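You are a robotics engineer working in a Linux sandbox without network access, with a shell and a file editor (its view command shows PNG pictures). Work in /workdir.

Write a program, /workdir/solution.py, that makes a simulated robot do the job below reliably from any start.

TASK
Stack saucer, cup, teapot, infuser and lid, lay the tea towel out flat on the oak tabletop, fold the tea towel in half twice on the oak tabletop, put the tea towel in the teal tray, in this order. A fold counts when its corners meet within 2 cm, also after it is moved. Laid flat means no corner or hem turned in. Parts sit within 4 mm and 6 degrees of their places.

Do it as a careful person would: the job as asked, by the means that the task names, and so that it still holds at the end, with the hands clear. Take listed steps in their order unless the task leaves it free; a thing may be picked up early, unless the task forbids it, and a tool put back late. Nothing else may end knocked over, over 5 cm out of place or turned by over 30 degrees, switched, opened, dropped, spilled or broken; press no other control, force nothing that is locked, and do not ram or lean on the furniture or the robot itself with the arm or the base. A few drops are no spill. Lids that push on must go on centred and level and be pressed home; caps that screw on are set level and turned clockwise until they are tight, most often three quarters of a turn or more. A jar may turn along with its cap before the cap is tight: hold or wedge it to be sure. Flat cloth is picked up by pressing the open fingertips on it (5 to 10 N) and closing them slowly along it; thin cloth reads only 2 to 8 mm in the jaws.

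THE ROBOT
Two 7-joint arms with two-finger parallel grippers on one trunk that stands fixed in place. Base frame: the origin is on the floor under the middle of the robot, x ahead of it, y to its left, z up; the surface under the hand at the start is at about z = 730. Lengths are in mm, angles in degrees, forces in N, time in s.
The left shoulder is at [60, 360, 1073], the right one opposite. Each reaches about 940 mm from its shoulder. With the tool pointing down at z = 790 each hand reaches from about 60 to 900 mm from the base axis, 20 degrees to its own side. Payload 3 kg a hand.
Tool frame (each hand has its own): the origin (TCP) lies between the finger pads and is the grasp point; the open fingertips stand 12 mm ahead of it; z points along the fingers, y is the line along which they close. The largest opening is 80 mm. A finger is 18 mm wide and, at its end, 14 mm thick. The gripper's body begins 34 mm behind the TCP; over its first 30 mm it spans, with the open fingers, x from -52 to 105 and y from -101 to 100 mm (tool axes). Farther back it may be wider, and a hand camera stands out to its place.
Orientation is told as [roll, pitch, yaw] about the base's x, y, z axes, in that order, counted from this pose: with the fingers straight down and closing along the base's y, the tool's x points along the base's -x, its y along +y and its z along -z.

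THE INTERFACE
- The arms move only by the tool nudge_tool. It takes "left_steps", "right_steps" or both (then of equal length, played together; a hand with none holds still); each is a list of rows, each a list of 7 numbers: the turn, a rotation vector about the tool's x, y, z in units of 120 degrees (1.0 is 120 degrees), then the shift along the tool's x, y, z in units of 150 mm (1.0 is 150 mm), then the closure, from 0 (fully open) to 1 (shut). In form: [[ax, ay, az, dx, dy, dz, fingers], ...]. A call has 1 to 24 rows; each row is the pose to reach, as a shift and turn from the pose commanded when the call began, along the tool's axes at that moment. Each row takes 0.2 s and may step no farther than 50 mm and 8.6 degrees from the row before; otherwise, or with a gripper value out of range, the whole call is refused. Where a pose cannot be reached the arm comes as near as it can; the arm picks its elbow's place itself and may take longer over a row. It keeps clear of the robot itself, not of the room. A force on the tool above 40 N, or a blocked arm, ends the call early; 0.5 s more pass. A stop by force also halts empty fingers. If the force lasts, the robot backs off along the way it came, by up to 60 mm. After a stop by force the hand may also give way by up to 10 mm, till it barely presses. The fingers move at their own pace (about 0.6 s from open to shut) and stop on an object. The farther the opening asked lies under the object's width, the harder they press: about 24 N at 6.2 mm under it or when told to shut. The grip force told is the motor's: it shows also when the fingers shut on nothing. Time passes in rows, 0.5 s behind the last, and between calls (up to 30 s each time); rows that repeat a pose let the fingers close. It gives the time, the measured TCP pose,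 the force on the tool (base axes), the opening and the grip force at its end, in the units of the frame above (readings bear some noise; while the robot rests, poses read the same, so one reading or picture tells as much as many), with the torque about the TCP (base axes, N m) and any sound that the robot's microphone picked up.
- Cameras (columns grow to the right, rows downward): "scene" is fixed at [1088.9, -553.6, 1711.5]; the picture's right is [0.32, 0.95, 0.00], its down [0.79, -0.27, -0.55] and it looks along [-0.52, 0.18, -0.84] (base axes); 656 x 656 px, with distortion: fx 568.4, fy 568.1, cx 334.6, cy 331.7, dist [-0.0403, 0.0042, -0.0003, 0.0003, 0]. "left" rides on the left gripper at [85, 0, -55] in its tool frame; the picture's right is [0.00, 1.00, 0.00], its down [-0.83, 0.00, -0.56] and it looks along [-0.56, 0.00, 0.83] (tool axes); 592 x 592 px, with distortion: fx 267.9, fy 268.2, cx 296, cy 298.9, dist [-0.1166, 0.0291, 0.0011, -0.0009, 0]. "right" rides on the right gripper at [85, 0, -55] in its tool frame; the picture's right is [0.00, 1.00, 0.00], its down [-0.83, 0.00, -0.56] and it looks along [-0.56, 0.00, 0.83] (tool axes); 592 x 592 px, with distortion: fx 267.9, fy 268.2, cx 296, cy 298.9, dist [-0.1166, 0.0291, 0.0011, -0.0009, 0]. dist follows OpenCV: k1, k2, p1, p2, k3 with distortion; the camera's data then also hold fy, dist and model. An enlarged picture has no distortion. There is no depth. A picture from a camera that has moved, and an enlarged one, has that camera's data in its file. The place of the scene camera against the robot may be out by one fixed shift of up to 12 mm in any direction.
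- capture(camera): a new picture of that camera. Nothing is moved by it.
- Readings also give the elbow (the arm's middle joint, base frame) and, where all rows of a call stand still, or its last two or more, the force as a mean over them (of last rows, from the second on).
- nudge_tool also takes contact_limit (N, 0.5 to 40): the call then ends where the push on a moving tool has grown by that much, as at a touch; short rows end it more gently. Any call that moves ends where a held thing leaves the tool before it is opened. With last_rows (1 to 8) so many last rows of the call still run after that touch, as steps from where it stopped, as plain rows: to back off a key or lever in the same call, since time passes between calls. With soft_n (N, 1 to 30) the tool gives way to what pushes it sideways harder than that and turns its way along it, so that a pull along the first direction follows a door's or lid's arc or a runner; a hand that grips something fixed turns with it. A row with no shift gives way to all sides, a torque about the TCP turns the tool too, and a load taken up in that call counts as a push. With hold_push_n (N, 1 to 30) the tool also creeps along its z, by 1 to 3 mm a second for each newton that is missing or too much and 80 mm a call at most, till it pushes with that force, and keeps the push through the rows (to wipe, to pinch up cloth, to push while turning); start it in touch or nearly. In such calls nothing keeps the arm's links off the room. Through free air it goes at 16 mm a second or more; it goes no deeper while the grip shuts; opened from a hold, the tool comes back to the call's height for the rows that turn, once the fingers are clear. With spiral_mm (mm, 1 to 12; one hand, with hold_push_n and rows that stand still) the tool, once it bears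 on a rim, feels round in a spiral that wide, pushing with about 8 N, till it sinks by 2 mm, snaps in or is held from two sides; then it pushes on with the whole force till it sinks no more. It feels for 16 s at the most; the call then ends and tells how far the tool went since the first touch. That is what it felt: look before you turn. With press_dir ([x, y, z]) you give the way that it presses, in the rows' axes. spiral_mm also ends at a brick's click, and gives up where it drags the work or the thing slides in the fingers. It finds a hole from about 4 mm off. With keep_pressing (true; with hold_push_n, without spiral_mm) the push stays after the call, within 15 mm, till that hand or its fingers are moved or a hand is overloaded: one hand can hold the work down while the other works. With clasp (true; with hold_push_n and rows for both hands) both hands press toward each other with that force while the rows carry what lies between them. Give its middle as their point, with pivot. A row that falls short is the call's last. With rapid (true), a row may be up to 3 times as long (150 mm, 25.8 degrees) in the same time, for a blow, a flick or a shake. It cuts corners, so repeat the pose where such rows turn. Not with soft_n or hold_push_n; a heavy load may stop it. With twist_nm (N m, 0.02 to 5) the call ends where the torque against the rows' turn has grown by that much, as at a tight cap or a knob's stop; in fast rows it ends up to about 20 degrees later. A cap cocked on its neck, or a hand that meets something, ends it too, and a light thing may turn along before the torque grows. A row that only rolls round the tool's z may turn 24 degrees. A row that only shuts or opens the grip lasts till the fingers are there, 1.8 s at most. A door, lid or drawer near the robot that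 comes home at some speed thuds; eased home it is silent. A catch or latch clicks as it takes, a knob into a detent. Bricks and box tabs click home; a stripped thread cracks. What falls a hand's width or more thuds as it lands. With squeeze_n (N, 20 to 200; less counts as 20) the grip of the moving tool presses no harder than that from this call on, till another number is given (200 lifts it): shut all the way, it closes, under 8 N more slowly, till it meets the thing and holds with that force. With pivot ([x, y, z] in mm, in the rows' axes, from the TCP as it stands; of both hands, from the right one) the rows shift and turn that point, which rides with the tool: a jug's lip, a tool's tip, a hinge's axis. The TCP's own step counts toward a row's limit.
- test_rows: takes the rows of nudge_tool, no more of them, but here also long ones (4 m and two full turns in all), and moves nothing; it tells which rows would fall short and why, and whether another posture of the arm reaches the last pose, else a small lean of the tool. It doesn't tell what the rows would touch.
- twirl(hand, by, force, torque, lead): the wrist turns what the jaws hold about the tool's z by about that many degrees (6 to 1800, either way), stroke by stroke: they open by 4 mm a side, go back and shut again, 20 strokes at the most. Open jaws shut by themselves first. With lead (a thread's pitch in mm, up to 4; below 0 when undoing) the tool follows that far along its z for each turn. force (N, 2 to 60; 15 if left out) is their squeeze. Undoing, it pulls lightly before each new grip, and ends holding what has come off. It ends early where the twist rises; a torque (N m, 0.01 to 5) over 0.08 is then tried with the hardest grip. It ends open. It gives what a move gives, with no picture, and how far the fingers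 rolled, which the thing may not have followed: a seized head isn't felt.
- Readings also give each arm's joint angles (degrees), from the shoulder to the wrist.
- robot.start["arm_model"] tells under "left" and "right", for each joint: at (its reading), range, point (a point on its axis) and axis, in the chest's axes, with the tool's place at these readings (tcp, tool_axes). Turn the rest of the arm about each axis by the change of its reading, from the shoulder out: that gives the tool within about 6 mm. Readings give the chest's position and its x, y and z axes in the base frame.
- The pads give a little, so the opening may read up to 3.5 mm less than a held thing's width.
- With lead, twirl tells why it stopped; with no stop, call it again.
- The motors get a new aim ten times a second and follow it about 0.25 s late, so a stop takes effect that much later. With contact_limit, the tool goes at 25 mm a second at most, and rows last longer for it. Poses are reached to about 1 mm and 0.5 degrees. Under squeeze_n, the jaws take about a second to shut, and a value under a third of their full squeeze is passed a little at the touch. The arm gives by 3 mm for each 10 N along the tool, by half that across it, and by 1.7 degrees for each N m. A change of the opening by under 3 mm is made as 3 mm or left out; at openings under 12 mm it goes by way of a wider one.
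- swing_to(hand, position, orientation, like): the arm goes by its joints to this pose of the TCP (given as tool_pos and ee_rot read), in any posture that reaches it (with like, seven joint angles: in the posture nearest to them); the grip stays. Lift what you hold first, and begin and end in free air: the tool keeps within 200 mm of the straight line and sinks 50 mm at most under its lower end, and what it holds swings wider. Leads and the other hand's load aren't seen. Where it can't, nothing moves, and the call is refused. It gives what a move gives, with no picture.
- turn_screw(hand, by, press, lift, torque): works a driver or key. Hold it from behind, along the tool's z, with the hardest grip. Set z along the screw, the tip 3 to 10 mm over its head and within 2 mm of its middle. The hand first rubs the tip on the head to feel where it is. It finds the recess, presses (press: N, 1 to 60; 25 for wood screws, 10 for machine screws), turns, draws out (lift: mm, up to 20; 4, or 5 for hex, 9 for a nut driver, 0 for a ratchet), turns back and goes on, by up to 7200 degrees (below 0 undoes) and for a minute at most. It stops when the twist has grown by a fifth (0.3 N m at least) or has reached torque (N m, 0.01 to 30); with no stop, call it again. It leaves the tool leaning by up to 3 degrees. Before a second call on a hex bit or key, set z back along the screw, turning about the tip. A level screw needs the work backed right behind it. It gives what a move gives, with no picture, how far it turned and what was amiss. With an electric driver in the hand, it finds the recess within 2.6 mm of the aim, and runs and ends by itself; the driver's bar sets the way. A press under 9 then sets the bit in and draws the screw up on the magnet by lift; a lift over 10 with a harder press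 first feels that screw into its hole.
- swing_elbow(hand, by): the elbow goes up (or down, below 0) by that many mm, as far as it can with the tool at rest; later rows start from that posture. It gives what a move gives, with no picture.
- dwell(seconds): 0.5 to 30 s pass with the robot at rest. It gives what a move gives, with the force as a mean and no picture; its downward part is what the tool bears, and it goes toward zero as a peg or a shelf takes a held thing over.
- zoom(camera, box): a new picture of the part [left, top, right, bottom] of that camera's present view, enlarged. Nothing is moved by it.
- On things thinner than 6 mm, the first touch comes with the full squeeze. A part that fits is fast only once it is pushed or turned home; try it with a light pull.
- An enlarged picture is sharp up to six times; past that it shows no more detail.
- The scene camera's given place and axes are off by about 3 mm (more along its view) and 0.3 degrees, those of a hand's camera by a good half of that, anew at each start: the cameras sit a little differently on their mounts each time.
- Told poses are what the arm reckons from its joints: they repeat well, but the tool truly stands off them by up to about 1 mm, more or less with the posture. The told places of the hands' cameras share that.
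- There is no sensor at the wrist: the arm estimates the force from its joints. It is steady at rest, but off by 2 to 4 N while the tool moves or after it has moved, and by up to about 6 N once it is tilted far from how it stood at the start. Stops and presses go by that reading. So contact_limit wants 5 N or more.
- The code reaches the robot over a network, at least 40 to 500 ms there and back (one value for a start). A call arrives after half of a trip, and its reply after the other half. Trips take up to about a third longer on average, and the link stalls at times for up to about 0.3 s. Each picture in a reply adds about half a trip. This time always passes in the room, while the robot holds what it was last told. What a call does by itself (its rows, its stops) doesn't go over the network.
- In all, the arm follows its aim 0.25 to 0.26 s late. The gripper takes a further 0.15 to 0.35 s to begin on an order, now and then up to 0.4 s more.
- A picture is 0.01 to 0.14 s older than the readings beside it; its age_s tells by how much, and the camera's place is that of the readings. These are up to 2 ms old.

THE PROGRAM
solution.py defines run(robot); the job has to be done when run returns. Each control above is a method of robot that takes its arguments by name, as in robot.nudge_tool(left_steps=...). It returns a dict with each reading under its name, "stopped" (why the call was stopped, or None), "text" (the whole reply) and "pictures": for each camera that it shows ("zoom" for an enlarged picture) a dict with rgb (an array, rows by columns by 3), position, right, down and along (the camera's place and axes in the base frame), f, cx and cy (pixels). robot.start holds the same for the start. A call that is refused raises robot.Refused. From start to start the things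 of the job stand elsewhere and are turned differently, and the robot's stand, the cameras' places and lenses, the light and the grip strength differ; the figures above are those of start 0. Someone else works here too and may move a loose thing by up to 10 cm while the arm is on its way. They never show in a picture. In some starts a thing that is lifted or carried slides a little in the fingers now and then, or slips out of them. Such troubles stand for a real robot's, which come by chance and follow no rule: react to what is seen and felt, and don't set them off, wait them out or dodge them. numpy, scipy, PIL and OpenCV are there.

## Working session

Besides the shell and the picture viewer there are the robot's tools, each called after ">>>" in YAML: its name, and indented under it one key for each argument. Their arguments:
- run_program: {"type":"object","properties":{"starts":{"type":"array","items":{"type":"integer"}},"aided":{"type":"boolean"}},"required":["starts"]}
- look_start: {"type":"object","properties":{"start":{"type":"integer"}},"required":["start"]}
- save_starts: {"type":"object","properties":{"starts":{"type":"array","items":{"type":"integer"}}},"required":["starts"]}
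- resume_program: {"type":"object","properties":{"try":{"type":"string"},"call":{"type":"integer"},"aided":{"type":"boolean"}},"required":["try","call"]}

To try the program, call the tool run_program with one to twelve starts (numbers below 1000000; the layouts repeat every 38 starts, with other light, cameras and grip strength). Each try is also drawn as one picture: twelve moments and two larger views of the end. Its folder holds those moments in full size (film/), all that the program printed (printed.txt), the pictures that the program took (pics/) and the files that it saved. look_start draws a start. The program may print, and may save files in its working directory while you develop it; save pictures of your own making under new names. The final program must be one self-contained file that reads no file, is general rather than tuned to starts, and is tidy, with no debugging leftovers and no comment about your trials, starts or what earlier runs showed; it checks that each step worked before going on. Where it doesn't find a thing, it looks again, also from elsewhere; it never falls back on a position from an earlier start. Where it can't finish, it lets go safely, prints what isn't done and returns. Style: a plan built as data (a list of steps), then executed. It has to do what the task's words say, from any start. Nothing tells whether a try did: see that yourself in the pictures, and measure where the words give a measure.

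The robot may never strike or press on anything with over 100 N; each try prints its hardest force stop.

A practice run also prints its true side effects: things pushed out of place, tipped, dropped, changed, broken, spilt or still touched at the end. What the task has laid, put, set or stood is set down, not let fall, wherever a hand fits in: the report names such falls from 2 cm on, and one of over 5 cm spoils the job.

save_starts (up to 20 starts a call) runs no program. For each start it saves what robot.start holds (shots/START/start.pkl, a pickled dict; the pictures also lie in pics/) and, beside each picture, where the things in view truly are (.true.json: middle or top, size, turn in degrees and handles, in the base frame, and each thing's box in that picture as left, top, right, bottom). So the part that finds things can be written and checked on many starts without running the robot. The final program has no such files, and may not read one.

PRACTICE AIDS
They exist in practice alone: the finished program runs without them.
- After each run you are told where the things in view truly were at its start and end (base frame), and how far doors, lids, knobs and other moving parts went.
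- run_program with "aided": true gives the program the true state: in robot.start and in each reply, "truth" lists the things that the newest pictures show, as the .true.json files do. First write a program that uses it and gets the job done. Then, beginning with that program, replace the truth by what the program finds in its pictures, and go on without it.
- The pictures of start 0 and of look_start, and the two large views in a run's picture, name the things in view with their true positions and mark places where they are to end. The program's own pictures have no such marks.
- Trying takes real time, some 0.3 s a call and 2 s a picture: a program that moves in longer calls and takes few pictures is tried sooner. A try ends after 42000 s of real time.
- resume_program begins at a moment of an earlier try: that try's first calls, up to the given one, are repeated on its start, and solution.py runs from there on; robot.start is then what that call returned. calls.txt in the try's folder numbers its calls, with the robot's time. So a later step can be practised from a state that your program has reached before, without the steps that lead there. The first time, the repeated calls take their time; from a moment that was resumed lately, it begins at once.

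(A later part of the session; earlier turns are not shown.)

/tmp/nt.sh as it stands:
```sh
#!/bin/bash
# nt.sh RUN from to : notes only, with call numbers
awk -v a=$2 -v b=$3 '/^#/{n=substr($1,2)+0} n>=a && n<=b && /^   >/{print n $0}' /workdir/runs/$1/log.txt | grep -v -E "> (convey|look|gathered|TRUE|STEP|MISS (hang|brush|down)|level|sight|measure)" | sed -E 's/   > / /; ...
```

View /workdir/view/a.png

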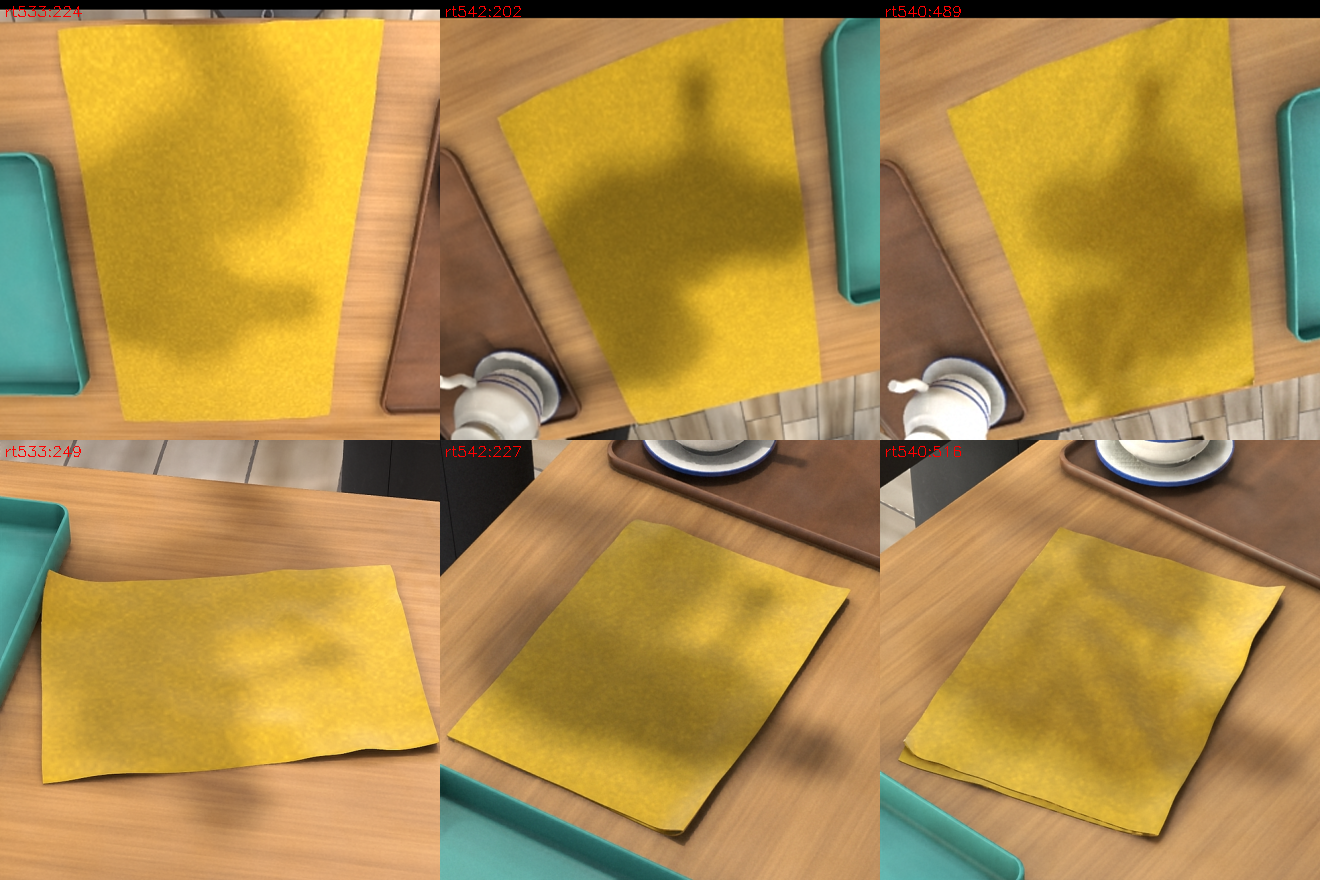

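```bash
cd /workdir; grep -h "> flat" runs/06[0-4]_start*/log.txt | python -c "
import sys,re
o=[]
for l in sys.stdin:
    m=re.search(r'TRUE(\S+) (\S+)',l)
    if m and float(m[2])>0.97: C=eval(m[1]); o.append(sorted([(c[2],'F' if c[0]>-80 else 'N') for c in C])[-1])
print(len(o),sorted(o))"; /tmp/nt.sh 064_start542 120 203 170 | grep -E "pinch|air|crown l|edge|share|laid|flat|draw"; echo; /tmp/nt.sh 064_start561 150 400 170 | grep -E "pinch|air|crown|edge|share|laid|flat|FAIL|tips"
```

```text
29 [(1, 'N'), (1, 'N'), (1, 'N'), (1, 'N'), (1, 'N'), (1, 'N'), (1, 'N'), (1, 'N'), (1, 'N'), (1, 'N'), (1, 'N'), (2, 'F'), (2, 'N'), (3, 'F'), (3, 'F'), (3, 'F'), (3, 'F'), (3, 'F'), (3, 'N'), (3, 'N'), (4, 'F'), (4, 'F'), (5, 'N'), (9, 'N'), (11, 'F'), (13, 'N'), (14, 'F'), (15, 'F'), (19, 'F')]
140 pinch ((2 35)) TRUE[[-80,4,1],[-100,-73,7],[2,-32,44],[66,102,0]] 0.23
155 air 0 1 l:c3@19 r:c1@23 sides[86,202,205,328] 
159 crown l:c3@18 r:c1@25 sides[266,372,171,337] right -1.0
174 pinch ((2 35)) TRUE[[-148,-80,1],[-64,-307,84],[46,3,1],[56,42,11]] 0.54
177 edge l:c0@26 r:c1@24 sides[260,368,249,327] right 0 (5 134)
180 share 275 TRUE[[-343,100,23],[-322,-163,63],[20,-160,4],[10,108,18]] 0.88
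187 laid outline(78% sure 1) TRUE[[-285,94,-95],[-300,-173,-90],[15,-161,4],[5,106,19]] 0.78
187 draw 2 [-2,-22,0] [103,-32,0]
202 flat [-84,-36,0] 1 [401,276] [0,6,2,4] 3 [1,5,1,4] TRUE[[-284,93,1],[-282,-180,2],[113,-171,4],[104,98,19]] 1.0

162 pinch ((6 11)) TRUE[[-151,1,4],[-146,-104,21],[-106,-30,56],[-55,123,1]] 0.25
185 air 12 2 l:c1@19 r:c3@19 sides[110,295,66,300] 
203 air 0 2 l:c1@20 r:c3@19 sides[113,244,197,338] 
204 crown cost (2 78) (left) 0.00
207 crown l:c1@19 r:c3@20 sides[253,383,211,379] left -1.0
215 tips [-125,-17,0] (([-142,-223] 67) ([128,76] 47) ([-138,-1] 95)) TRUE[[-144,-3,3],[67,65,76],[-153,-212,30],[-26,-338,5]] 0.51
222 pinch ((2 42)) TRUE[[-140,-18,1],[67,65,76],[-155,-210,34],[-27,-338,5]] 0.5
225 FAILED  the hands did not get through with the towel 394.40
242 air 0 2 l:c1@18 r:c3@22 sides[215,360,140,260] 
243 crown cost (23 18) (left right) -1.0
246 crown l:c1@19 r:c3@22 sides[257,379,258,381] right -1.0
254 tips [-129,-111,0] (([-97,-231] 130) ([-85,-253] 132) ([-61,-313] 123) ([94,-223] 130) ([110,-192] 129) ([150,-123] 132) ([159,-91] 81) ([170,-39] 88) ([70,27] 82) ([
262 pinch ((2 41)) TRUE[[28,-27,2],[67,32,1],[-133,-113,1],[-72,-309,74]] 0.52
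265 edge l:c2@31 r:c3@21 sides[262,331,233,341] right 0 (17 160)
268 share 245 TRUE[[-40,-174,1],[16,85,1],[-332,66,15],[-328,-169,55]] 0.78
275 laid outline(73% sure 1) TRUE[[-41,-175,1],[16,87,1],[-293,62,-82],[-309,-193,-59]] 0.74
291 flat [-83,-37,0] -3 [392,269] [1,7,18,0] 14 [1,6,5,3] TRUE[[86,-179,1],[123,87,1],[-272,106,1],[-287,-165,9]] 0.97
291 FAILED  a corner or hem of the towel is turned in 516.20
300 pinch ((2 42) (2 41)) TRUE[[81,-182,8],[108,84,1],[-254,116,1],[-282,-154,9]] 0.92
303 edge l:c1@32 r:c0@28 sides[252,329,261,356] None 0 (3 -126)
306 share 265 TRUE[[-321,-158,20],[-333,92,8],[-21,60,3],[-53,-191,1]] 0.81
315 laid outline(66% sure 1) TRUE[[-298,-178,-149],[-297,94,-132],[-30,65,3],[-53,-193,1]] 0.67
331 flat [-79,-52,0] 1 [398,273] [2,4,14,6] 10 [3,5,15,3] TRUE[[-275,-194,1],[-283,79,1],[113,85,3],[105,-167,1]] 1.0
331 FAILED  a corner or hem of the towel is turned in 603.10
338 pinch ((2 41)) TRUE[[-268,-194,1],[-279,82,1],[115,73,3],[109,-150,1]] 0.96
353 air 0 2 l:c2@33 r:c0@19 sides[97,323,187,235] 
354 crown cost (62 18) (right) 0.00
357 crown l:c2@31 r:c0@19 sides[270,366,212,374] right -1.0
365 tips [-129,-111,0] (([-155,-91] 98) ([192,31] 115) ([158,75] 42) ([127,57] 111) ([-16,9] 118)) TRUE[[-65,-316,53],[-158,-89,1],[166,78,1],[-10,12,13]] 0.58
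```

```bash
cd /workdir; ls dev; wc -l dev/*.py; cat dev/b.sh
```

```text
air.py
b.sh
b062
b063
b064
c1.py
cloth.py
cloth_061.py
core.py
crop.py
dbg.py
dev_main.py
e1.py
e10.py
e11.py
e12.py
e13.py
e14.py
e2.py
e20.py
e21.py
e22.py
e23.py
e24.py
e25.py
e26.py
e27.py
e28.py
e29.py
e3.py
e30.py
e31.py
e32.py
e33.py
e4.py
e5.py
e6.py
e7.py
e8.py
e9.py
ex.py
f1.py
fake.py
fold.py
fold_061.py
hooks.py
ik.py
job.py
k.txt
ld.py
lib0.py
m.sh
m1.py
m2.py
main.py
mock.py
mont.py
p1.py
p10.py
p11.py
p12.py
p13.py
p14.py
p15.py
p2.py
p3.py
p4.py
p5.py
p6.py
p7.py
p8.py
p9.py
plan1.py
plan2.py
plan3.py
poses.py
s.sh
show.py
sight.py
stack.py
summ.py
summ2.py
tea.py
top.py
towel.py
towel_061.py
towel_oldfold.py
tv.py
x.sh
x27.py
x28.py
x29.py
    26 dev/air.py
    12 dev/c1.py
   424 dev/cloth.py
   382 dev/cloth_061.py
   378 dev/core.py
    11 dev/crop.py
    71 dev/dbg.py
     6 dev/dev_main.py
    12 dev/e1.py
    22 dev/e10.py
    19 dev/e11.py
    18 dev/e12.py
    11 dev/e13.py
    34 dev/e14.py
    48 dev/e2.py
    45 dev/e20.py
    15 dev/e21.py
    22 dev/e22.py
    19 dev/e23.py
    25 dev/e24.py
    57 dev/e25.py
    83 dev/e26.py
    96 dev/e27.py
   107 dev/e28.py
   105 dev/e29.py
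    42 dev/e3.py
    25 dev/e30.py
     7 dev/e31.py
    18 dev/e32.py
    25 dev/e33.py
    20 dev/e4.py
    10 dev/e5.py
    13 dev/e6.py
    16 dev/e7.py
    19 dev/e8.py
    26 dev/e9.py
    53 dev/ex.py
    47 dev/f1.py
    34 dev/fake.py
   213 dev/fold.py
   172 dev/fold_061.py
     8 dev/hooks.py
    23 dev/ik.py
   216 dev/job.py
    36 dev/ld.py
    60 dev/lib0.py
    11 dev/m1.py
    21 dev/m2.py
    54 dev/main.py
    93 dev/mock.py
    10 dev/mont.py
    30 dev/p1.py
     9 dev/p10.py
    10 dev/p11.py
    14 dev/p12.py
    16 dev/p13.py
     8 dev/p14.py
     9 dev/p15.py
    23 dev/p2.py
    25 dev/p3.py
    10 dev/p4.py
     9 dev/p5.py
    18 dev/p6.py
    18 dev/p7.py
     9 dev/p8.py
    16 dev/p9.py
    25 dev/plan1.py
    11 dev/plan2.py
     9 dev/plan3.py
    23 dev/poses.py
    11 dev/show.py
   128 dev/sight.py
   233 dev/stack.py
    22 dev/summ.py
    17 dev/summ2.py
   192 dev/tea.py
    25 dev/top.py
   521 dev/towel.py
   410 dev/towel_061.py
    82 dev/towel_oldfold.py
    18 dev/tv.py
    49 dev/x27.py
    60 dev/x28.py
    58 dev/x29.py
  5438 total
#!/bin/bash
cd /workdir/dev; cat core.py sight.py tea.py job.py stack.py cloth.py towel.py fold.py main.py dbg.py poses.py hooks.py ${1:-dev_main}.py > ../solution.py; python -c "import ast;ast.parse(open('../solution.py').read())"
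```

```bash
cd /workdir; cat dev/core.py dev/job.py
```

```text
import re
import time
from contextlib import suppress
from dataclasses import dataclass, replace
from functools import partial
from itertools import combinations, product

import cv2
import numpy as np
from scipy import ndimage, optimize
from scipy.spatial.transform import Rotation

HANDS = ("left", "right")
TABLE_Z = 730.0
UP = np.array([0.0, 0.0, 1.0])
TOOL_DOWN = np.diag([-1.0, 1.0, -1.0])
SHOULDER = {"left": np.array([60.0, 360.0, 1073.0]), "right": np.array([60.0, -360.0, 1073.0])}
CAMERA_AT = np.array([85.0, 0.0, -55.0])
CAMERA_AXES = np.array([[0.0, 1.0, 0.0], [-0.8281, 0.0, -0.5606], [-0.5606, 0.0, 0.8281]])
TIP = 12.0
OPEN = 80.0
HAND_BODY = np.array([(x, y, z) for x in (-35, 35) for y in (-101, -50, 0, 50, 101) for z in (-34, -100)]
                     + [(x, y, z) for x in (-52, 70, 105) for y in (-22, 22) for z in (-34, -85)]
                     + [(55 * np.cos(a), 55 * np.sin(a), z) for a in np.arange(8) * np.pi / 4 for z in (-140, -210)])
BALLS = np.array([50.0, 50.0, 42.0, 55.0, 62.0, 65.0, 60.0, 60.0, 65.0, 70.0, 85.0])
LEANS = np.array(sorted(np.arange(-36.0, 66.0, 4.0), key=abs))
IMPOSSIBLE = 1e4


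# ---------------------------------------------------------------- geometry

def norm(v):
    return np.linalg.norm(v, axis=-1)


def unit(v):
    v = np.asarray(v, float)
    return v / np.maximum(norm(v), 1e-9)[..., None]


def wrap(angle, period=360.0):
    return (angle + period / 2) % period - period / 2


def heading(v):
    return np.degrees(np.arctan2(v[..., 1], v[..., 0]))


def bearing(angle):
    angle = np.radians(angle)
    return np.stack([np.cos(angle), np.sin(angle), 0.0 * angle], -1)


def lacking(value, wanted, scale=10.0):
    """A cost that grows as a value falls short of what is wanted."""
    return (np.maximum(wanted - value, 0.0) / scale) ** 2


def ramp(x, low, high):
    return np.clip((x - low) / (high - low), 0.0, 1.0)


def at_height(p, z):
    return np.asarray(p, float) * [1.0, 1.0, 0.0] + UP * z


def turn(axis, angle):
    x, y, z = unit(axis)
    cross = np.array([[0.0, -z, y], [z, 0.0, -x], [-y, x, 0.0]])
    return np.eye(3) + np.sin(np.radians(angle)) * cross + (1 - np.cos(np.radians(angle))) * cross @ cross


def tipped(axis):
    """The shortest turn that takes the vertical to this axis."""
    return turn((-axis[1], axis[0], 0.0), np.degrees(np.arccos(np.clip(axis[2], -1, 1))))


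def angle_between(a, b):
    return float(np.degrees(Rotation.from_matrix(a.T @ b).magnitude()))


def tool_axes(yaw, lean=0.0, toward=None):
    """Fingers down at this yaw, then leant so that they point toward the given heading."""
    toward = yaw if toward is None else toward
    return turn(bearing(toward - 90), lean) @ turn(UP, yaw) @ TOOL_DOWN


def yaw_of(axes):
    """The yaw that tool_axes was given for these axes."""
    return heading(tipped(-axes[:, 2]).T @ axes[:, 1]) - 90.0


def other(hand):
    return "left" if hand == "right" else "right"


def azimuth(hand, p):
    return heading(p - SHOULDER[hand])


def wrist_roll(hand, p, yaw):
    """How far the last joint stands from the middle of its range at this yaw (it ends at 164)."""
    return wrap(yaw - azimuth(hand, p) - (45.0 if hand == "right" else -45.0))


def wrist_centre(hand, p, pointing):
    """Where the arm's wrist is when the fingers point this way at p."""
    forearm = unit(bearing(azimuth(hand, p - 207.0 * pointing)) - 0.3 * UP)
    return p - 207.0 * pointing - 88.0 * unit(forearm - pointing * np.sum(forearm * pointing, -1, keepdims=True))


def spare_reach(hand, p, pointing=-UP):
    """How far the arm is from being fully stretched or fully bent."""
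    distance = norm(wrist_centre(hand, p, pointing) - SHOULDER[hand])
    return np.minimum(distance - 228.0, 712.0 - distance)


def strain(hand, p, axes):
    """A cost that grows as a pose nears the limits of the arm and is huge beyond them."""
    spare = (spare_reach(hand, p, axes[:, 2]) / 40.0, (160.0 - abs(wrist_roll(hand, p, yaw_of(axes)))) / 30.0)
    return sum(30.0 * lacking(x, 1.0, 1.0) + (x < 0) * IMPOSSIBLE for x in spare)


def pointing_for_reach(hand, p, aside=0.0):
    """The way the tool points at p with the least lean along the arm, and whether it reaches at all."""
    p, leans = p[..., None, :], np.radians(LEANS)[:, None]
    pointings = unit(bearing(azimuth(hand, p)) * np.sin(leans) - UP * np.cos(leans) + (aside * np.ones(3))[..., None, :])
    spare = np.minimum(spare_reach(hand, p, pointings), 10.0)
    return np.take_along_axis(pointings, np.argmax(spare, -1)[..., None, None], -2)[..., 0, :], spare.max(-1) > 5.0


def leant_for_reach(hand, p, yaw, aside=0.0):
    return tipped(-pointing_for_reach(hand, p, aside)[0]) @ tool_axes(yaw)


def tool_sides(pointing, yaw):
    """The ways from a tool's axis to its camera and along which it closes."""
    across = unit(np.cross(bearing(yaw), pointing))
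    return np.cross(across, pointing), across


def arm_balls(hand, p, pointing, yaw):
    """The middles of balls, with the radii BALLS, that cover the arm from the gripper to the shoulder."""
    shoulder, wrist = SHOULDER[hand], wrist_centre(hand, p, pointing)
    outward, distance = unit(wrist - shoulder), np.clip(norm(wrist - shoulder), 100.0, 718.0)[..., None]
    along = (326.0 ** 2 - 393.0 ** 2 + distance ** 2) / (2 * distance)
    elbow = shoulder + outward * along + unit(UP - outward * outward[..., 2:]) * np.sqrt(326.0 ** 2 - along ** 2)
    body, (camera, across) = p - 66.0 * pointing, tool_sides(pointing, yaw)
    return np.stack(np.broadcast_arrays(body - 62.0 * across, body + 62.0 * across, body + 70.0 * camera,
                                        p - 130.0 * pointing, p - 207.0 * pointing, *np.linspace(wrist, elbow, 4),
                                        (elbow + shoulder) / 2, shoulder), -2)


def posed_balls(hand, p, axes):
    return arm_balls(hand, p, axes[:, 2], yaw_of(axes))


def arm_gap(first, second):
    """How far the balls of two arms stay apart; a single point stands for a shoulder."""
    radii = BALLS[:, None] + BALLS[-second.shape[-2]:]
    return (norm(first[..., :, None, :] - second[..., None, :, :]) - radii).min((-1, -2))


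def crowding(first, second):
    """A cost that grows as the two arms near each other."""
    gap = arm_gap(first, second)
    return lacking(gap, 110.0, 12.0) + (gap < 12.0) * IMPOSSIBLE


def column_cost(balls):
    """A cost that grows as a hand nears the columns that the arms stand on."""
    hand = balls[..., :5, :]
    room = np.min([norm((hand - top)[..., :2]) - BALLS[:5] for top in SHOULDER.values()], 0)
    return lacking(np.maximum(room, hand[..., 2] - 1050.0).min(-1), 125.0, 3.0)


def hand_points(p, axes, gap):
    """Points on the outside of the fingers, the gripper, its camera and the wrist."""
    fingers = [(x, side * (gap / 2 + y), z) for x in (-9, 9) for side in (-1, 1)
               for y, z in ((0, TIP), (14, TIP), (22, -15))]
    return p + np.vstack([fingers, HAND_BODY]) @ axes.T


# ---------------------------------------------------------------- cameras

class View:
    """A picture with its camera model. A hand's camera is given the opening of its fingers.

    tones holds redness, yellowness and brightness, all logarithmic so that shade changes only the last.
    """

    def __init__(self, picture, gap=None):
        self.rgb = np.asarray(picture["rgb"])
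        self.origin = np.asarray(picture["position"], float)
        self.axes = np.array([picture["right"], picture["down"], picture["along"]], float)
        self.focal = np.array([picture["f"], picture.get("fy") or picture["f"]], float)
        self.centre = np.array([picture["cx"], picture["cy"]], float)
        dist = picture.get("dist")
        self.dist = np.zeros(5) if dist is None else np.asarray(dist, float)
        self.gap = gap
        r, g, b = np.moveaxis(np.log(cv2.GaussianBlur(self.rgb.astype(np.float32), (0, 0), 0.7) + 4.0), -1, 0)
        self.tones = np.stack([r - g, g - b, (r + g + b) / 3], -1)

    def distort(self, xy):
        k1, k2, p1, p2, k3 = self.dist
        x, y = xy[..., 0], xy[..., 1]
        r2 = np.minimum(x * x + y * y, 6.0)
        k = 1 + r2 * (k1 + r2 * (k2 + r2 * k3))
        return np.stack([x * k + 2 * p1 * x * y + p2 * (r2 + 2 * x * x),
                         y * k + p1 * (r2 + 2 * y * y) + 2 * p2 * x * y], -1)

    def slopes(self, points):
        local = (np.asarray(points, float) - self.origin) @ self.axes.T
        return local[..., :2] / np.maximum(local[..., 2:], 1e-3)

    def project(self, points):
        return self.distort(self.slopes(points)) * self.focal + self.centre

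    def sample(self, image, points):
        """The image's values at these points, and which of them lie in the picture clear of the hand."""
        xy = self.slopes(points)
        pixels = self.distort(xy) * self.focal + self.centre
        seen = np.all((pixels >= 1) & (pixels <= np.array(self.rgb.shape[1::-1]) - 2), -1)
        if self.gap is not None:
            across, down = np.abs(xy[..., 0]), xy[..., 1]
            beside = across * (100.0 - 45.0 * np.clip(down - 0.3, 0, 1)) - self.gap / 2
            seen &= (down < 0.2) | ((down < 0.72) & ((beside < -3.0) | (beside > 22.0 + 45.0 * (down - 0.2))))
        flat = np.clip(pixels, -9, 9999).reshape(-1, 2).astype(np.float32)
        padded = np.resize(flat, (len(flat) // 1024 + 1, 1024, 2))
        values = cv2.remap(image, padded, None, cv2.INTER_LINEAR, borderMode=cv2.BORDER_REPLICATE)
        return values.reshape(-1, *image.shape[2:])[:len(flat)].reshape(seen.shape + image.shape[2:]), seen


# ---------------------------------------------------------------- motion

class Rig:
    """The robot, driven by absolute poses in the base frame."""

    def __init__(self, robot):
        self.robot = robot
        self.reading = robot.start
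        self.aim = {hand: self.pose(hand) for hand in HANDS}
        self.gap = {hand: self.width(hand) if self.width(hand) > 10 else 0.0 for hand in HANDS}
        self.cast = {}

    def call(self, control, **arguments):
        reply = getattr(self.robot, control)(**arguments)
        if "left_tool_pos" in reply:
            self.reading = reply
        return reply

    def pose(self, hand):
        rotation = Rotation.from_euler("xyz", self.reading[hand + "_ee_rot"], degrees=True)
        return np.array(self.reading[hand + "_tool_pos"], float), rotation.as_matrix() @ TOOL_DOWN

    def width(self, hand):
        return float(self.reading[hand + "_width"])

    def force(self, hand):
        return np.array(self.reading.get(hand + "_mean force", self.reading[hand + "_wrist_force"]), float)

    def view(self, camera, picture):
        view = View(picture, self.width(camera) if camera in HANDS else None)
        view.tones -= self.cast.get(camera, 0.0)
        return view

    def capture(self, camera):
        return self.view(camera, self.call("capture", camera=camera)["pictures"][camera])

    def zoom(self, hand, point, radius):
        """An enlarged picture of the hand's camera that shows so many mm round a point."""
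        p, axes = self.pose(hand)
        lens = View(self.robot.start["pictures"][hand])
        local = CAMERA_AXES @ (axes.T @ (point - p) - CAMERA_AT)
        half = float(np.clip(lens.focal[0] * radius * norm(local) / local[2] ** 2, 50, 290))
        middle = np.clip(lens.distort(local[:2] / local[2]) * lens.focal + lens.centre, half, lens.rgb.shape[0] - half)
        box = [int(x) for x in (*(middle - half), *(middle + half))]
        return self.view(hand, self.call("zoom", camera=hand, box=box)["pictures"]["zoom"])

    def samples(self, legs, step, swing):
        """Cuts legs ({hand: (position, axes, gap)}, None = as before) into rows that the arms may take."""
        hands = [hand for hand in HANDS if any(hand in leg for leg in legs)]
        now = {hand: (*self.aim[hand], self.gap[hand]) for hand in hands}
        rows = []
        for leg in legs:
            goal = {}
            for hand in hands:
                wanted = tuple(leg.get(hand, ())) + (None,) * 3
                goal[hand] = tuple(old if new is None else new for old, new in zip(now[hand], wanted))
            count = leg.get("rows", 1)
            for hand in hands:
                count = max(count, norm(goal[hand][0] - now[hand][0]) / step,
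                            angle_between(now[hand][1], goal[hand][1]) / swing)
            count = int(np.ceil(count - 0.01))
            for share in np.arange(1, count + 1) / max(count, 1):
                row = {}
                for hand in hands:
                    (p, axes, gap), (q, goal_axes, goal_gap) = now[hand], goal[hand]
                    spin = Rotation.from_matrix(axes.T @ goal_axes).as_rotvec()
                    row[hand] = (p + (q - p) * share, axes @ Rotation.from_rotvec(spin * share).as_matrix(),
                                 gap + (goal_gap - gap) * share)
                rows.append(row)
            now = goal
        return rows

    def steps(self, hand, rows):
        """A hand's rows as the robot takes them, with turns that go on past half a round."""
        (origin, base), spin, steps = self.aim[hand], np.zeros(3), []
        for p, axes, gap in (row[hand] for row in rows):
            short = Rotation.from_matrix(base.T @ axes).as_rotvec(degrees=True)
            spin = min(short, short - 360.0 * unit(short), key=lambda option: norm(option - spin))
            closure = np.clip(round(1 - gap / OPEN, 6), 0, 1)
            steps.append([float(v) for v in (*spin / 120.0, *base.T @ (p - origin) / 150.0, closure)])
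        return steps

    def play(self, legs, step=48.0, swing=8.4, persist=0, **options):
        """Runs the legs and tells whether the hands got to their end.

        Soft cloth that shifts in the fingers can end a call as if it were lost; persist goes on so many times.
        """
        rows = self.samples(legs, step, swing)
        while rows:
            part, rows = rows[:21], rows[21:]
            reply = self.call("nudge_tool", **{hand + "_steps": self.steps(hand, part) for hand in part[0]}, **options)
            arrived = not reply["stopped"]
            for hand, (p, axes, gap) in part[-1].items():
                true_p, true_axes = self.pose(hand)
                near = norm(true_p - p) < 15.0 and angle_between(true_axes, axes) < 4.0
                exact = near and not reply["stopped"] and "hold_push_n" not in options
                self.aim[hand] = (p, axes) if exact else (true_p, true_axes)
                self.gap[hand] = gap
                arrived = arrived and near
            lost = re.search(r"row (\d+).*left the tool", reply["stopped"] or "")
            if lost and persist:
                return self.play(part[min(int(lost[1]), len(part)) - 1:] + rows, step, swing, persist - 1, **options)
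            if not arrived:
                return False
        return True

    def can(self, legs):
        """Whether the arms would get through these legs without coming near each other."""
        gaps = [arm_gap(*(posed_balls(hand, *row.get(hand, self.aim[hand])[:2]) for hand in HANDS))
                for row in [{}] + self.samples(legs, 60.0, 30.0)]
        if min(gaps) < min(5.0, gaps[0] - 3.0):
            return False
        rows = self.samples(legs, 1500.0, 200.0)[:24]
        reply = self.call("test_rows", **{hand + "_steps": self.steps(hand, rows) for hand in rows[0]})
        return not any("would fall short" in key for key in reply)

    def swing(self, hand, p, axes, posture):
        """Goes by the joints to a pose in free air, in the posture nearest to the given one, if there is a way."""
        orientation = Rotation.from_matrix(axes @ TOOL_DOWN).as_euler("xyz", degrees=True)
        try:
            self.call("swing_to", hand=hand, position=p.tolist(), orientation=orientation.tolist(), like=posture)
        except self.robot.Refused:
            return
        self.aim[hand] = self.pose(hand)

    def settle(self, *hands):
        """Lets the hands come to rest and counts further steps from where they truly are."""
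        self.play([{hand: () for hand in hands}])
        for hand in hands:
            self.aim[hand] = self.pose(hand)

    def route(self, hand, start, goal, gap=None, parts=4):
        """Poses from start to goal that keep off the shoulder and turn the wrist the way its joint allows."""
        ends = [(norm(p[:2] - SHOULDER[hand][:2]), azimuth(hand, p), p[2], wrist_roll(hand, p, yaw_of(axes)),
                 *axes[:, 2]) for p, axes in (start, goal)]
        poses = []
        for radius, angle, z, roll, *pointing in np.linspace(*np.array(ends), parts + 1)[1:-1]:
            p = at_height(SHOULDER[hand] + bearing(angle) * radius, z)
            yaw = roll - wrist_roll(hand, p, 0.0)
            axes = tipped(-unit(pointing)) @ tool_axes(yaw)
            poses.append((p, axes if spare_reach(hand, p, axes[:, 2]) > 4.0 else leant_for_reach(hand, p, yaw), gap))
        return poses + [(*goal, gap)]

    def move(self, hand, *poses, **options):
        return self.play([{hand: pose} for pose in poses], **options)


# ---------------------------------------------------------------- the workplace

RANKS = np.array([0, 1, 2, 3, 5, 7, 10, 15, 22, 32, 50, 80, 120, 200])
EASY_POSTURE = [-30.0, -42.0, -20.0, 148.0, -14.0, 70.0, 12.0]


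class Failed(Exception):
    """A step did not come out as it should."""


class Lost(Failed):
    """A thing is nowhere on the table, so trying again is of no use."""


class Job:
    """The robot together with what it has found out about the table."""

    def __init__(self, robot):
        self.rig = Rig(robot)
        self.table = self.tray = self.tea_tray = None
        self.placings, self.homes, self.under = {}, {}, {}
        self.towel = self.outline = self.crease = None
        self.cornered, self.rounds, self.respread, self.winding = set(), 0, 0, 0.0
        self.failures = []

    def holds(self, hand):
        return self.rig.gap[hand] < 8.0 and self.rig.width(hand) > 0.6

    def free_hands(self):
        return [hand for hand in HANDS if not self.holds(hand)]

    def posts(self, skip=()):
        """What stands on the table, as upright cylinders: x, y, radius, top."""
        posts = [(0.0, 0.0, 0.0, 0.0)]
        for part, placing in self.placings.items():
            if part not in skip:
                posts.append((*placing.foot[:2], part.radius, placing.foot[2] + part.height))
                posts += [(*(placing.foot + bearing(placing.handle) * r)[:2], 8.0, placing.foot[2] + h + 6.0)
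                          for r, h in part.limbs]
        for frame, half, height in ((self.tray, TRAY_HALF, TRAY_RIM), (self.tea_tray, TEA_TRAY_HALF, TEA_TRAY_RIM)):
            if frame:
                rim = frame.grid(*half, half[0] / 8)
                posts += [(*p[:2], 6.0, TABLE_Z + height) for p in (*rim[0], *rim[-1], *rim[:, 0], *rim[:, -1])]
        return np.array(posts)

    def clearance(self, p, axes, gap, posts):
        """How far the hand stays from the posts, from the table and from whatever lies beyond its far edge."""
        points = hand_points(p, axes, gap)
        beside = norm(points[:, None, :2] - posts[:, :2]) - posts[:, 2]
        room = min(np.maximum(beside, points[:, None, 2] - posts[:, 3]).min(),
                   points[-len(HAND_BODY):, 2].min() - TABLE_Z)
        return min(room, TABLE_HALF[0] - self.table.local(points)[:, 0].max()) if self.table else room

    def pose_cost(self, hand, p, axes, gap, posts):
        """The arm's strain in a pose plus a cost for coming near anything, the other arm included if it is busy."""
        cost = strain(hand, p, axes)
        if cost < IMPOSSIBLE:
            room = self.clearance(p, axes, gap, posts)
            cost += 10.0 * lacking(room, 25.0) + (room < 4.0) * IMPOSSIBLE
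            arm = posed_balls(other(hand), *self.rig.aim[other(hand)])
            balls = posed_balls(hand, p, axes)
            cost += crowding(balls, arm if self.holds(other(hand)) else arm[-1:]) + column_cost(balls)
        return cost

    def turn_cost(self, hand, p, axes):
        """A small cost for the turn of the wrist that the way to a pose takes."""
        here, now = self.rig.aim[hand]
        return abs(wrist_roll(hand, p, yaw_of(axes)) - wrist_roll(hand, here, yaw_of(now))) / 30.0

    def way(self, hand, p, axes, gap):
        """The poses of the lowest way to a pose that passes over everything."""
        here, now = self.rig.aim[hand]
        posts = self.posts()
        for floor in np.arange(TABLE_Z + 60.0, TABLE_Z + 330.0, 40.0):
            start, goal = ((at_height(q, max(q[2], floor)), r) for q, r in ((here, now), (p, axes)))
            poses = self.rig.route(hand, start, goal, gap, 8)
            if all(self.clearance(q, r, OPEN, posts) > 25.0 for q, r, _ in poses):
                break
        return [start, *self.rig.route(hand, start, goal, gap), (p, axes)]

    def legs_to(self, goals):
        """The legs that take empty hands to poses, given as {hand: (position, axes, gap)}."""
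        ways = {hand: self.way(hand, *goal) for hand, goal in goals.items()}
        return [dict(zip(ways, poses), rows=0) for poses in zip(*ways.values())] + [{hand: () for hand in goals}]

    def go(self, goals):
        if not self.rig.play(self.legs_to(goals)):
            raise Failed("the way of the " + " and the ".join(goals) + " hand was barred")

    def go_to_best(self, options):
        """Takes a hand to the cheapest option (cost, hand, position, axes) that a dry run finds a way to."""
        options = sorted((option for option in options if option[0] < IMPOSSIBLE), key=lambda option: option[0])
        for rank in RANKS[RANKS < len(options)]:
            _, hand, p, axes = options[rank]
            self.park(other(hand))
            if self.rig.can(self.legs_to({hand: (p, axes, OPEN)})):
                self.go({hand: (p, axes, OPEN)})
                return hand
        raise Failed("no hand gets to where it could look from")

    def park(self, *hands):
        """Takes those of these hands that are free out of the way, and brings an elbow back that has drifted."""
        goals = {}
        for hand in hands:
            angle = 50.0 if hand == "left" else -50.0
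            p = at_height(SHOULDER[hand] + bearing(angle) * 350.0, 1090.0)
            if not self.holds(hand) and norm(self.rig.aim[hand][0] - p) > 20.0:
                goals[hand] = (p, tool_axes(angle), OPEN)
        for _ in range(3):
            if not goals or self.rig.can(self.legs_to(goals)):
                break
            for hand in goals:
                self.back_away(hand)
        if goals:
            self.rig.play(self.legs_to(goals))
        for hand, (p, axes, _) in goals.items():
            if norm(self.rig.aim[hand][0] - p) > 200.0:
                raise Failed("the way of the %s hand was barred" % hand)
            if norm(self.rig.aim[hand][0] - p) > 5.0 or abs(self.rig.reading[hand + "_joint angles"][2]) > 55.0:
                self.rig.swing(hand, p, axes, EASY_POSTURE)

    def back_away(self, hand):
        """Moves a hand a little, the way that takes its arm farthest from the other one."""
        rig, posts, options = self.rig, self.posts(), []
        (p, axes), arm = rig.aim[hand], posed_balls(other(hand), *self.rig.aim[other(hand)])
        room = min(self.clearance(p, axes, rig.gap[hand], posts) - 1.0, 20.0)
        for angle, up in product(np.arange(0.0, 360.0, 30.0), (0.0, 60.0, 140.0)):
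            q = p + bearing(angle) * 130.0 + UP * up
            pose = (q, leant_for_reach(hand, q, yaw_of(axes)))
            if all(self.clearance(*row[hand], posts) > room for row in rig.samples([{hand: pose}], 30.0, 15.0)):
                options.append((strain(hand, *pose) - arm_gap(posed_balls(hand, *pose), arm), pose))
        options.sort(key=lambda option: option[0])
        for rank in RANKS[RANKS < len(options)]:
            if rig.can([{hand: options[rank][1]}]):
                rig.move(hand, options[rank][1])
                return

    def look(self, target, distance):
        """A picture of a point from above, by the hand that gets there best."""
        posts, options = self.posts(), []
        for hand, yaw, lean in product(self.free_hands(), np.arange(0.0, 360.0, 20.0), (-17.0, -8.0, 0.0, 10.0, 20.0, 30.0)):
            axes = tool_axes(yaw, lean)
            p = target - axes @ (unit((-0.3, 0.0, 1.0)) * distance + CAMERA_AT)
            cost = self.pose_cost(hand, p, axes, OPEN, posts) + self.turn_cost(hand, p, axes) + (lean + 17.0) / 2
            options.append((cost + norm(p - self.rig.aim[hand][0]) / 60.0, hand, p, axes))
        return self.capture(self.go_to_best(options))

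    def hover(self, target, distance, hands=HANDS, last=None):
        """Takes a hand over a point, so that its wrist can turn half round there, to about the yaw last."""
        posts, options = self.posts(), []
        for hand, yaw, lean in product(hands, np.arange(0.0, 360.0, 15.0), (0.0, -12.0, 12.0, -24.0, 24.0)):
            pair = [tool_axes(yaw + half_turn, lean, azimuth(hand, target)) for half_turn in (180.0, 0.0)]
            p = target - pair[0][:, 2] * distance
            cost = sum(self.pose_cost(hand, p, axes, OPEN, posts) for axes in pair) + abs(lean)
            cost += self.turn_cost(hand, p, pair[0]) + (0.0 if last is None else abs(wrap(yaw - last)) / 10.0)
            options.append((cost + norm(p - self.rig.aim[hand][0]) / 60.0, hand, p, pair[0]))
        return self.go_to_best(options)

    def turn_half_round(self, hand):
        """Two looks half a turn apart cancel how the camera sits on its mount."""
        p, axes = self.rig.aim[hand]
        roll = np.copysign(90.0, wrist_roll(hand, p, yaw_of(axes)))
        self.rig.move(hand, (p, axes @ turn(UP, roll)), (p, axes @ turn(UP, 2 * roll)), (), swing=20.0)

    def capture(self, camera):
        """A picture in white light; a camera's first one of the tabletop tells its colour cast."""
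        view = self.rig.capture(camera)
        if self.table and camera not in self.rig.cast:
            cast = colour_cast(view, self.table)
            if cast is not None:
                self.rig.cast[camera] = cast
                view.tones -= cast
        return view


def see_tray(job):
    """Finds the teal tray again, since it may have been moved."""
    views = []
    for place in (job.tray.centre, job.table.at(-60.0, -220.0), job.table.at(60.0, -240.0)):
        views.append(job.look(place, 400.0))
        tray = find_tray(views, job.table, tealness, TRAY_HALF, TRAY_RIM)
        if tray:
            note('tray seen', tray, job.tray)
            job.tray = tray
            return
    raise Failed("the teal tray was not found")


def survey(job):
    """Finds the table, the trays and the tea things."""
    rig = job.rig
    views = [rig.view(camera, picture) for camera, picture in rig.robot.start["pictures"].items()]
    job.table = job.table or find_table(views)
    if job.table is None:
        job.park(*HANDS)
        views += [rig.capture("scene")] + [job.look(np.array([520.0, y, TABLE_Z]), 420.0) for y in (-250.0, 250.0)]
        job.table = find_table(views)
    if job.table is None:
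        raise Failed("the table was not found")
    views = [job.look(job.table.at(-60.0, v), 400.0) for v in (-220.0, 240.0)]
    job.table = find_table(views + [rig.view("scene", rig.robot.start["pictures"]["scene"])]) or job.table
    for u, v in ((40.0, 280.0), (-60.0, 0.0), (-150.0, 300.0), (60.0, -240.0)):
        views.append(job.look(job.table.at(u, v), 370.0))
        job.tray = find_tray(views, job.table, tealness, TRAY_HALF, TRAY_RIM)
        job.tea_tray = find_tray(views, job.table, brownness, TEA_TRAY_HALF, TEA_TRAY_RIM)
        job.placings = search_parts(views, PARTS, job.table)
        if job.tray and job.tea_tray and len(job.placings) == len(PARTS):
            break
    else:
        raise Failed("a tray or one of the tea things was not found")
    for part in (CUP, TEAPOT):
        job.placings[part].handle = handle_heading(views, part, job.placings[part])
    job.capture("scene")
    job.towel = job.table.at(-60.0, 0.0)
```

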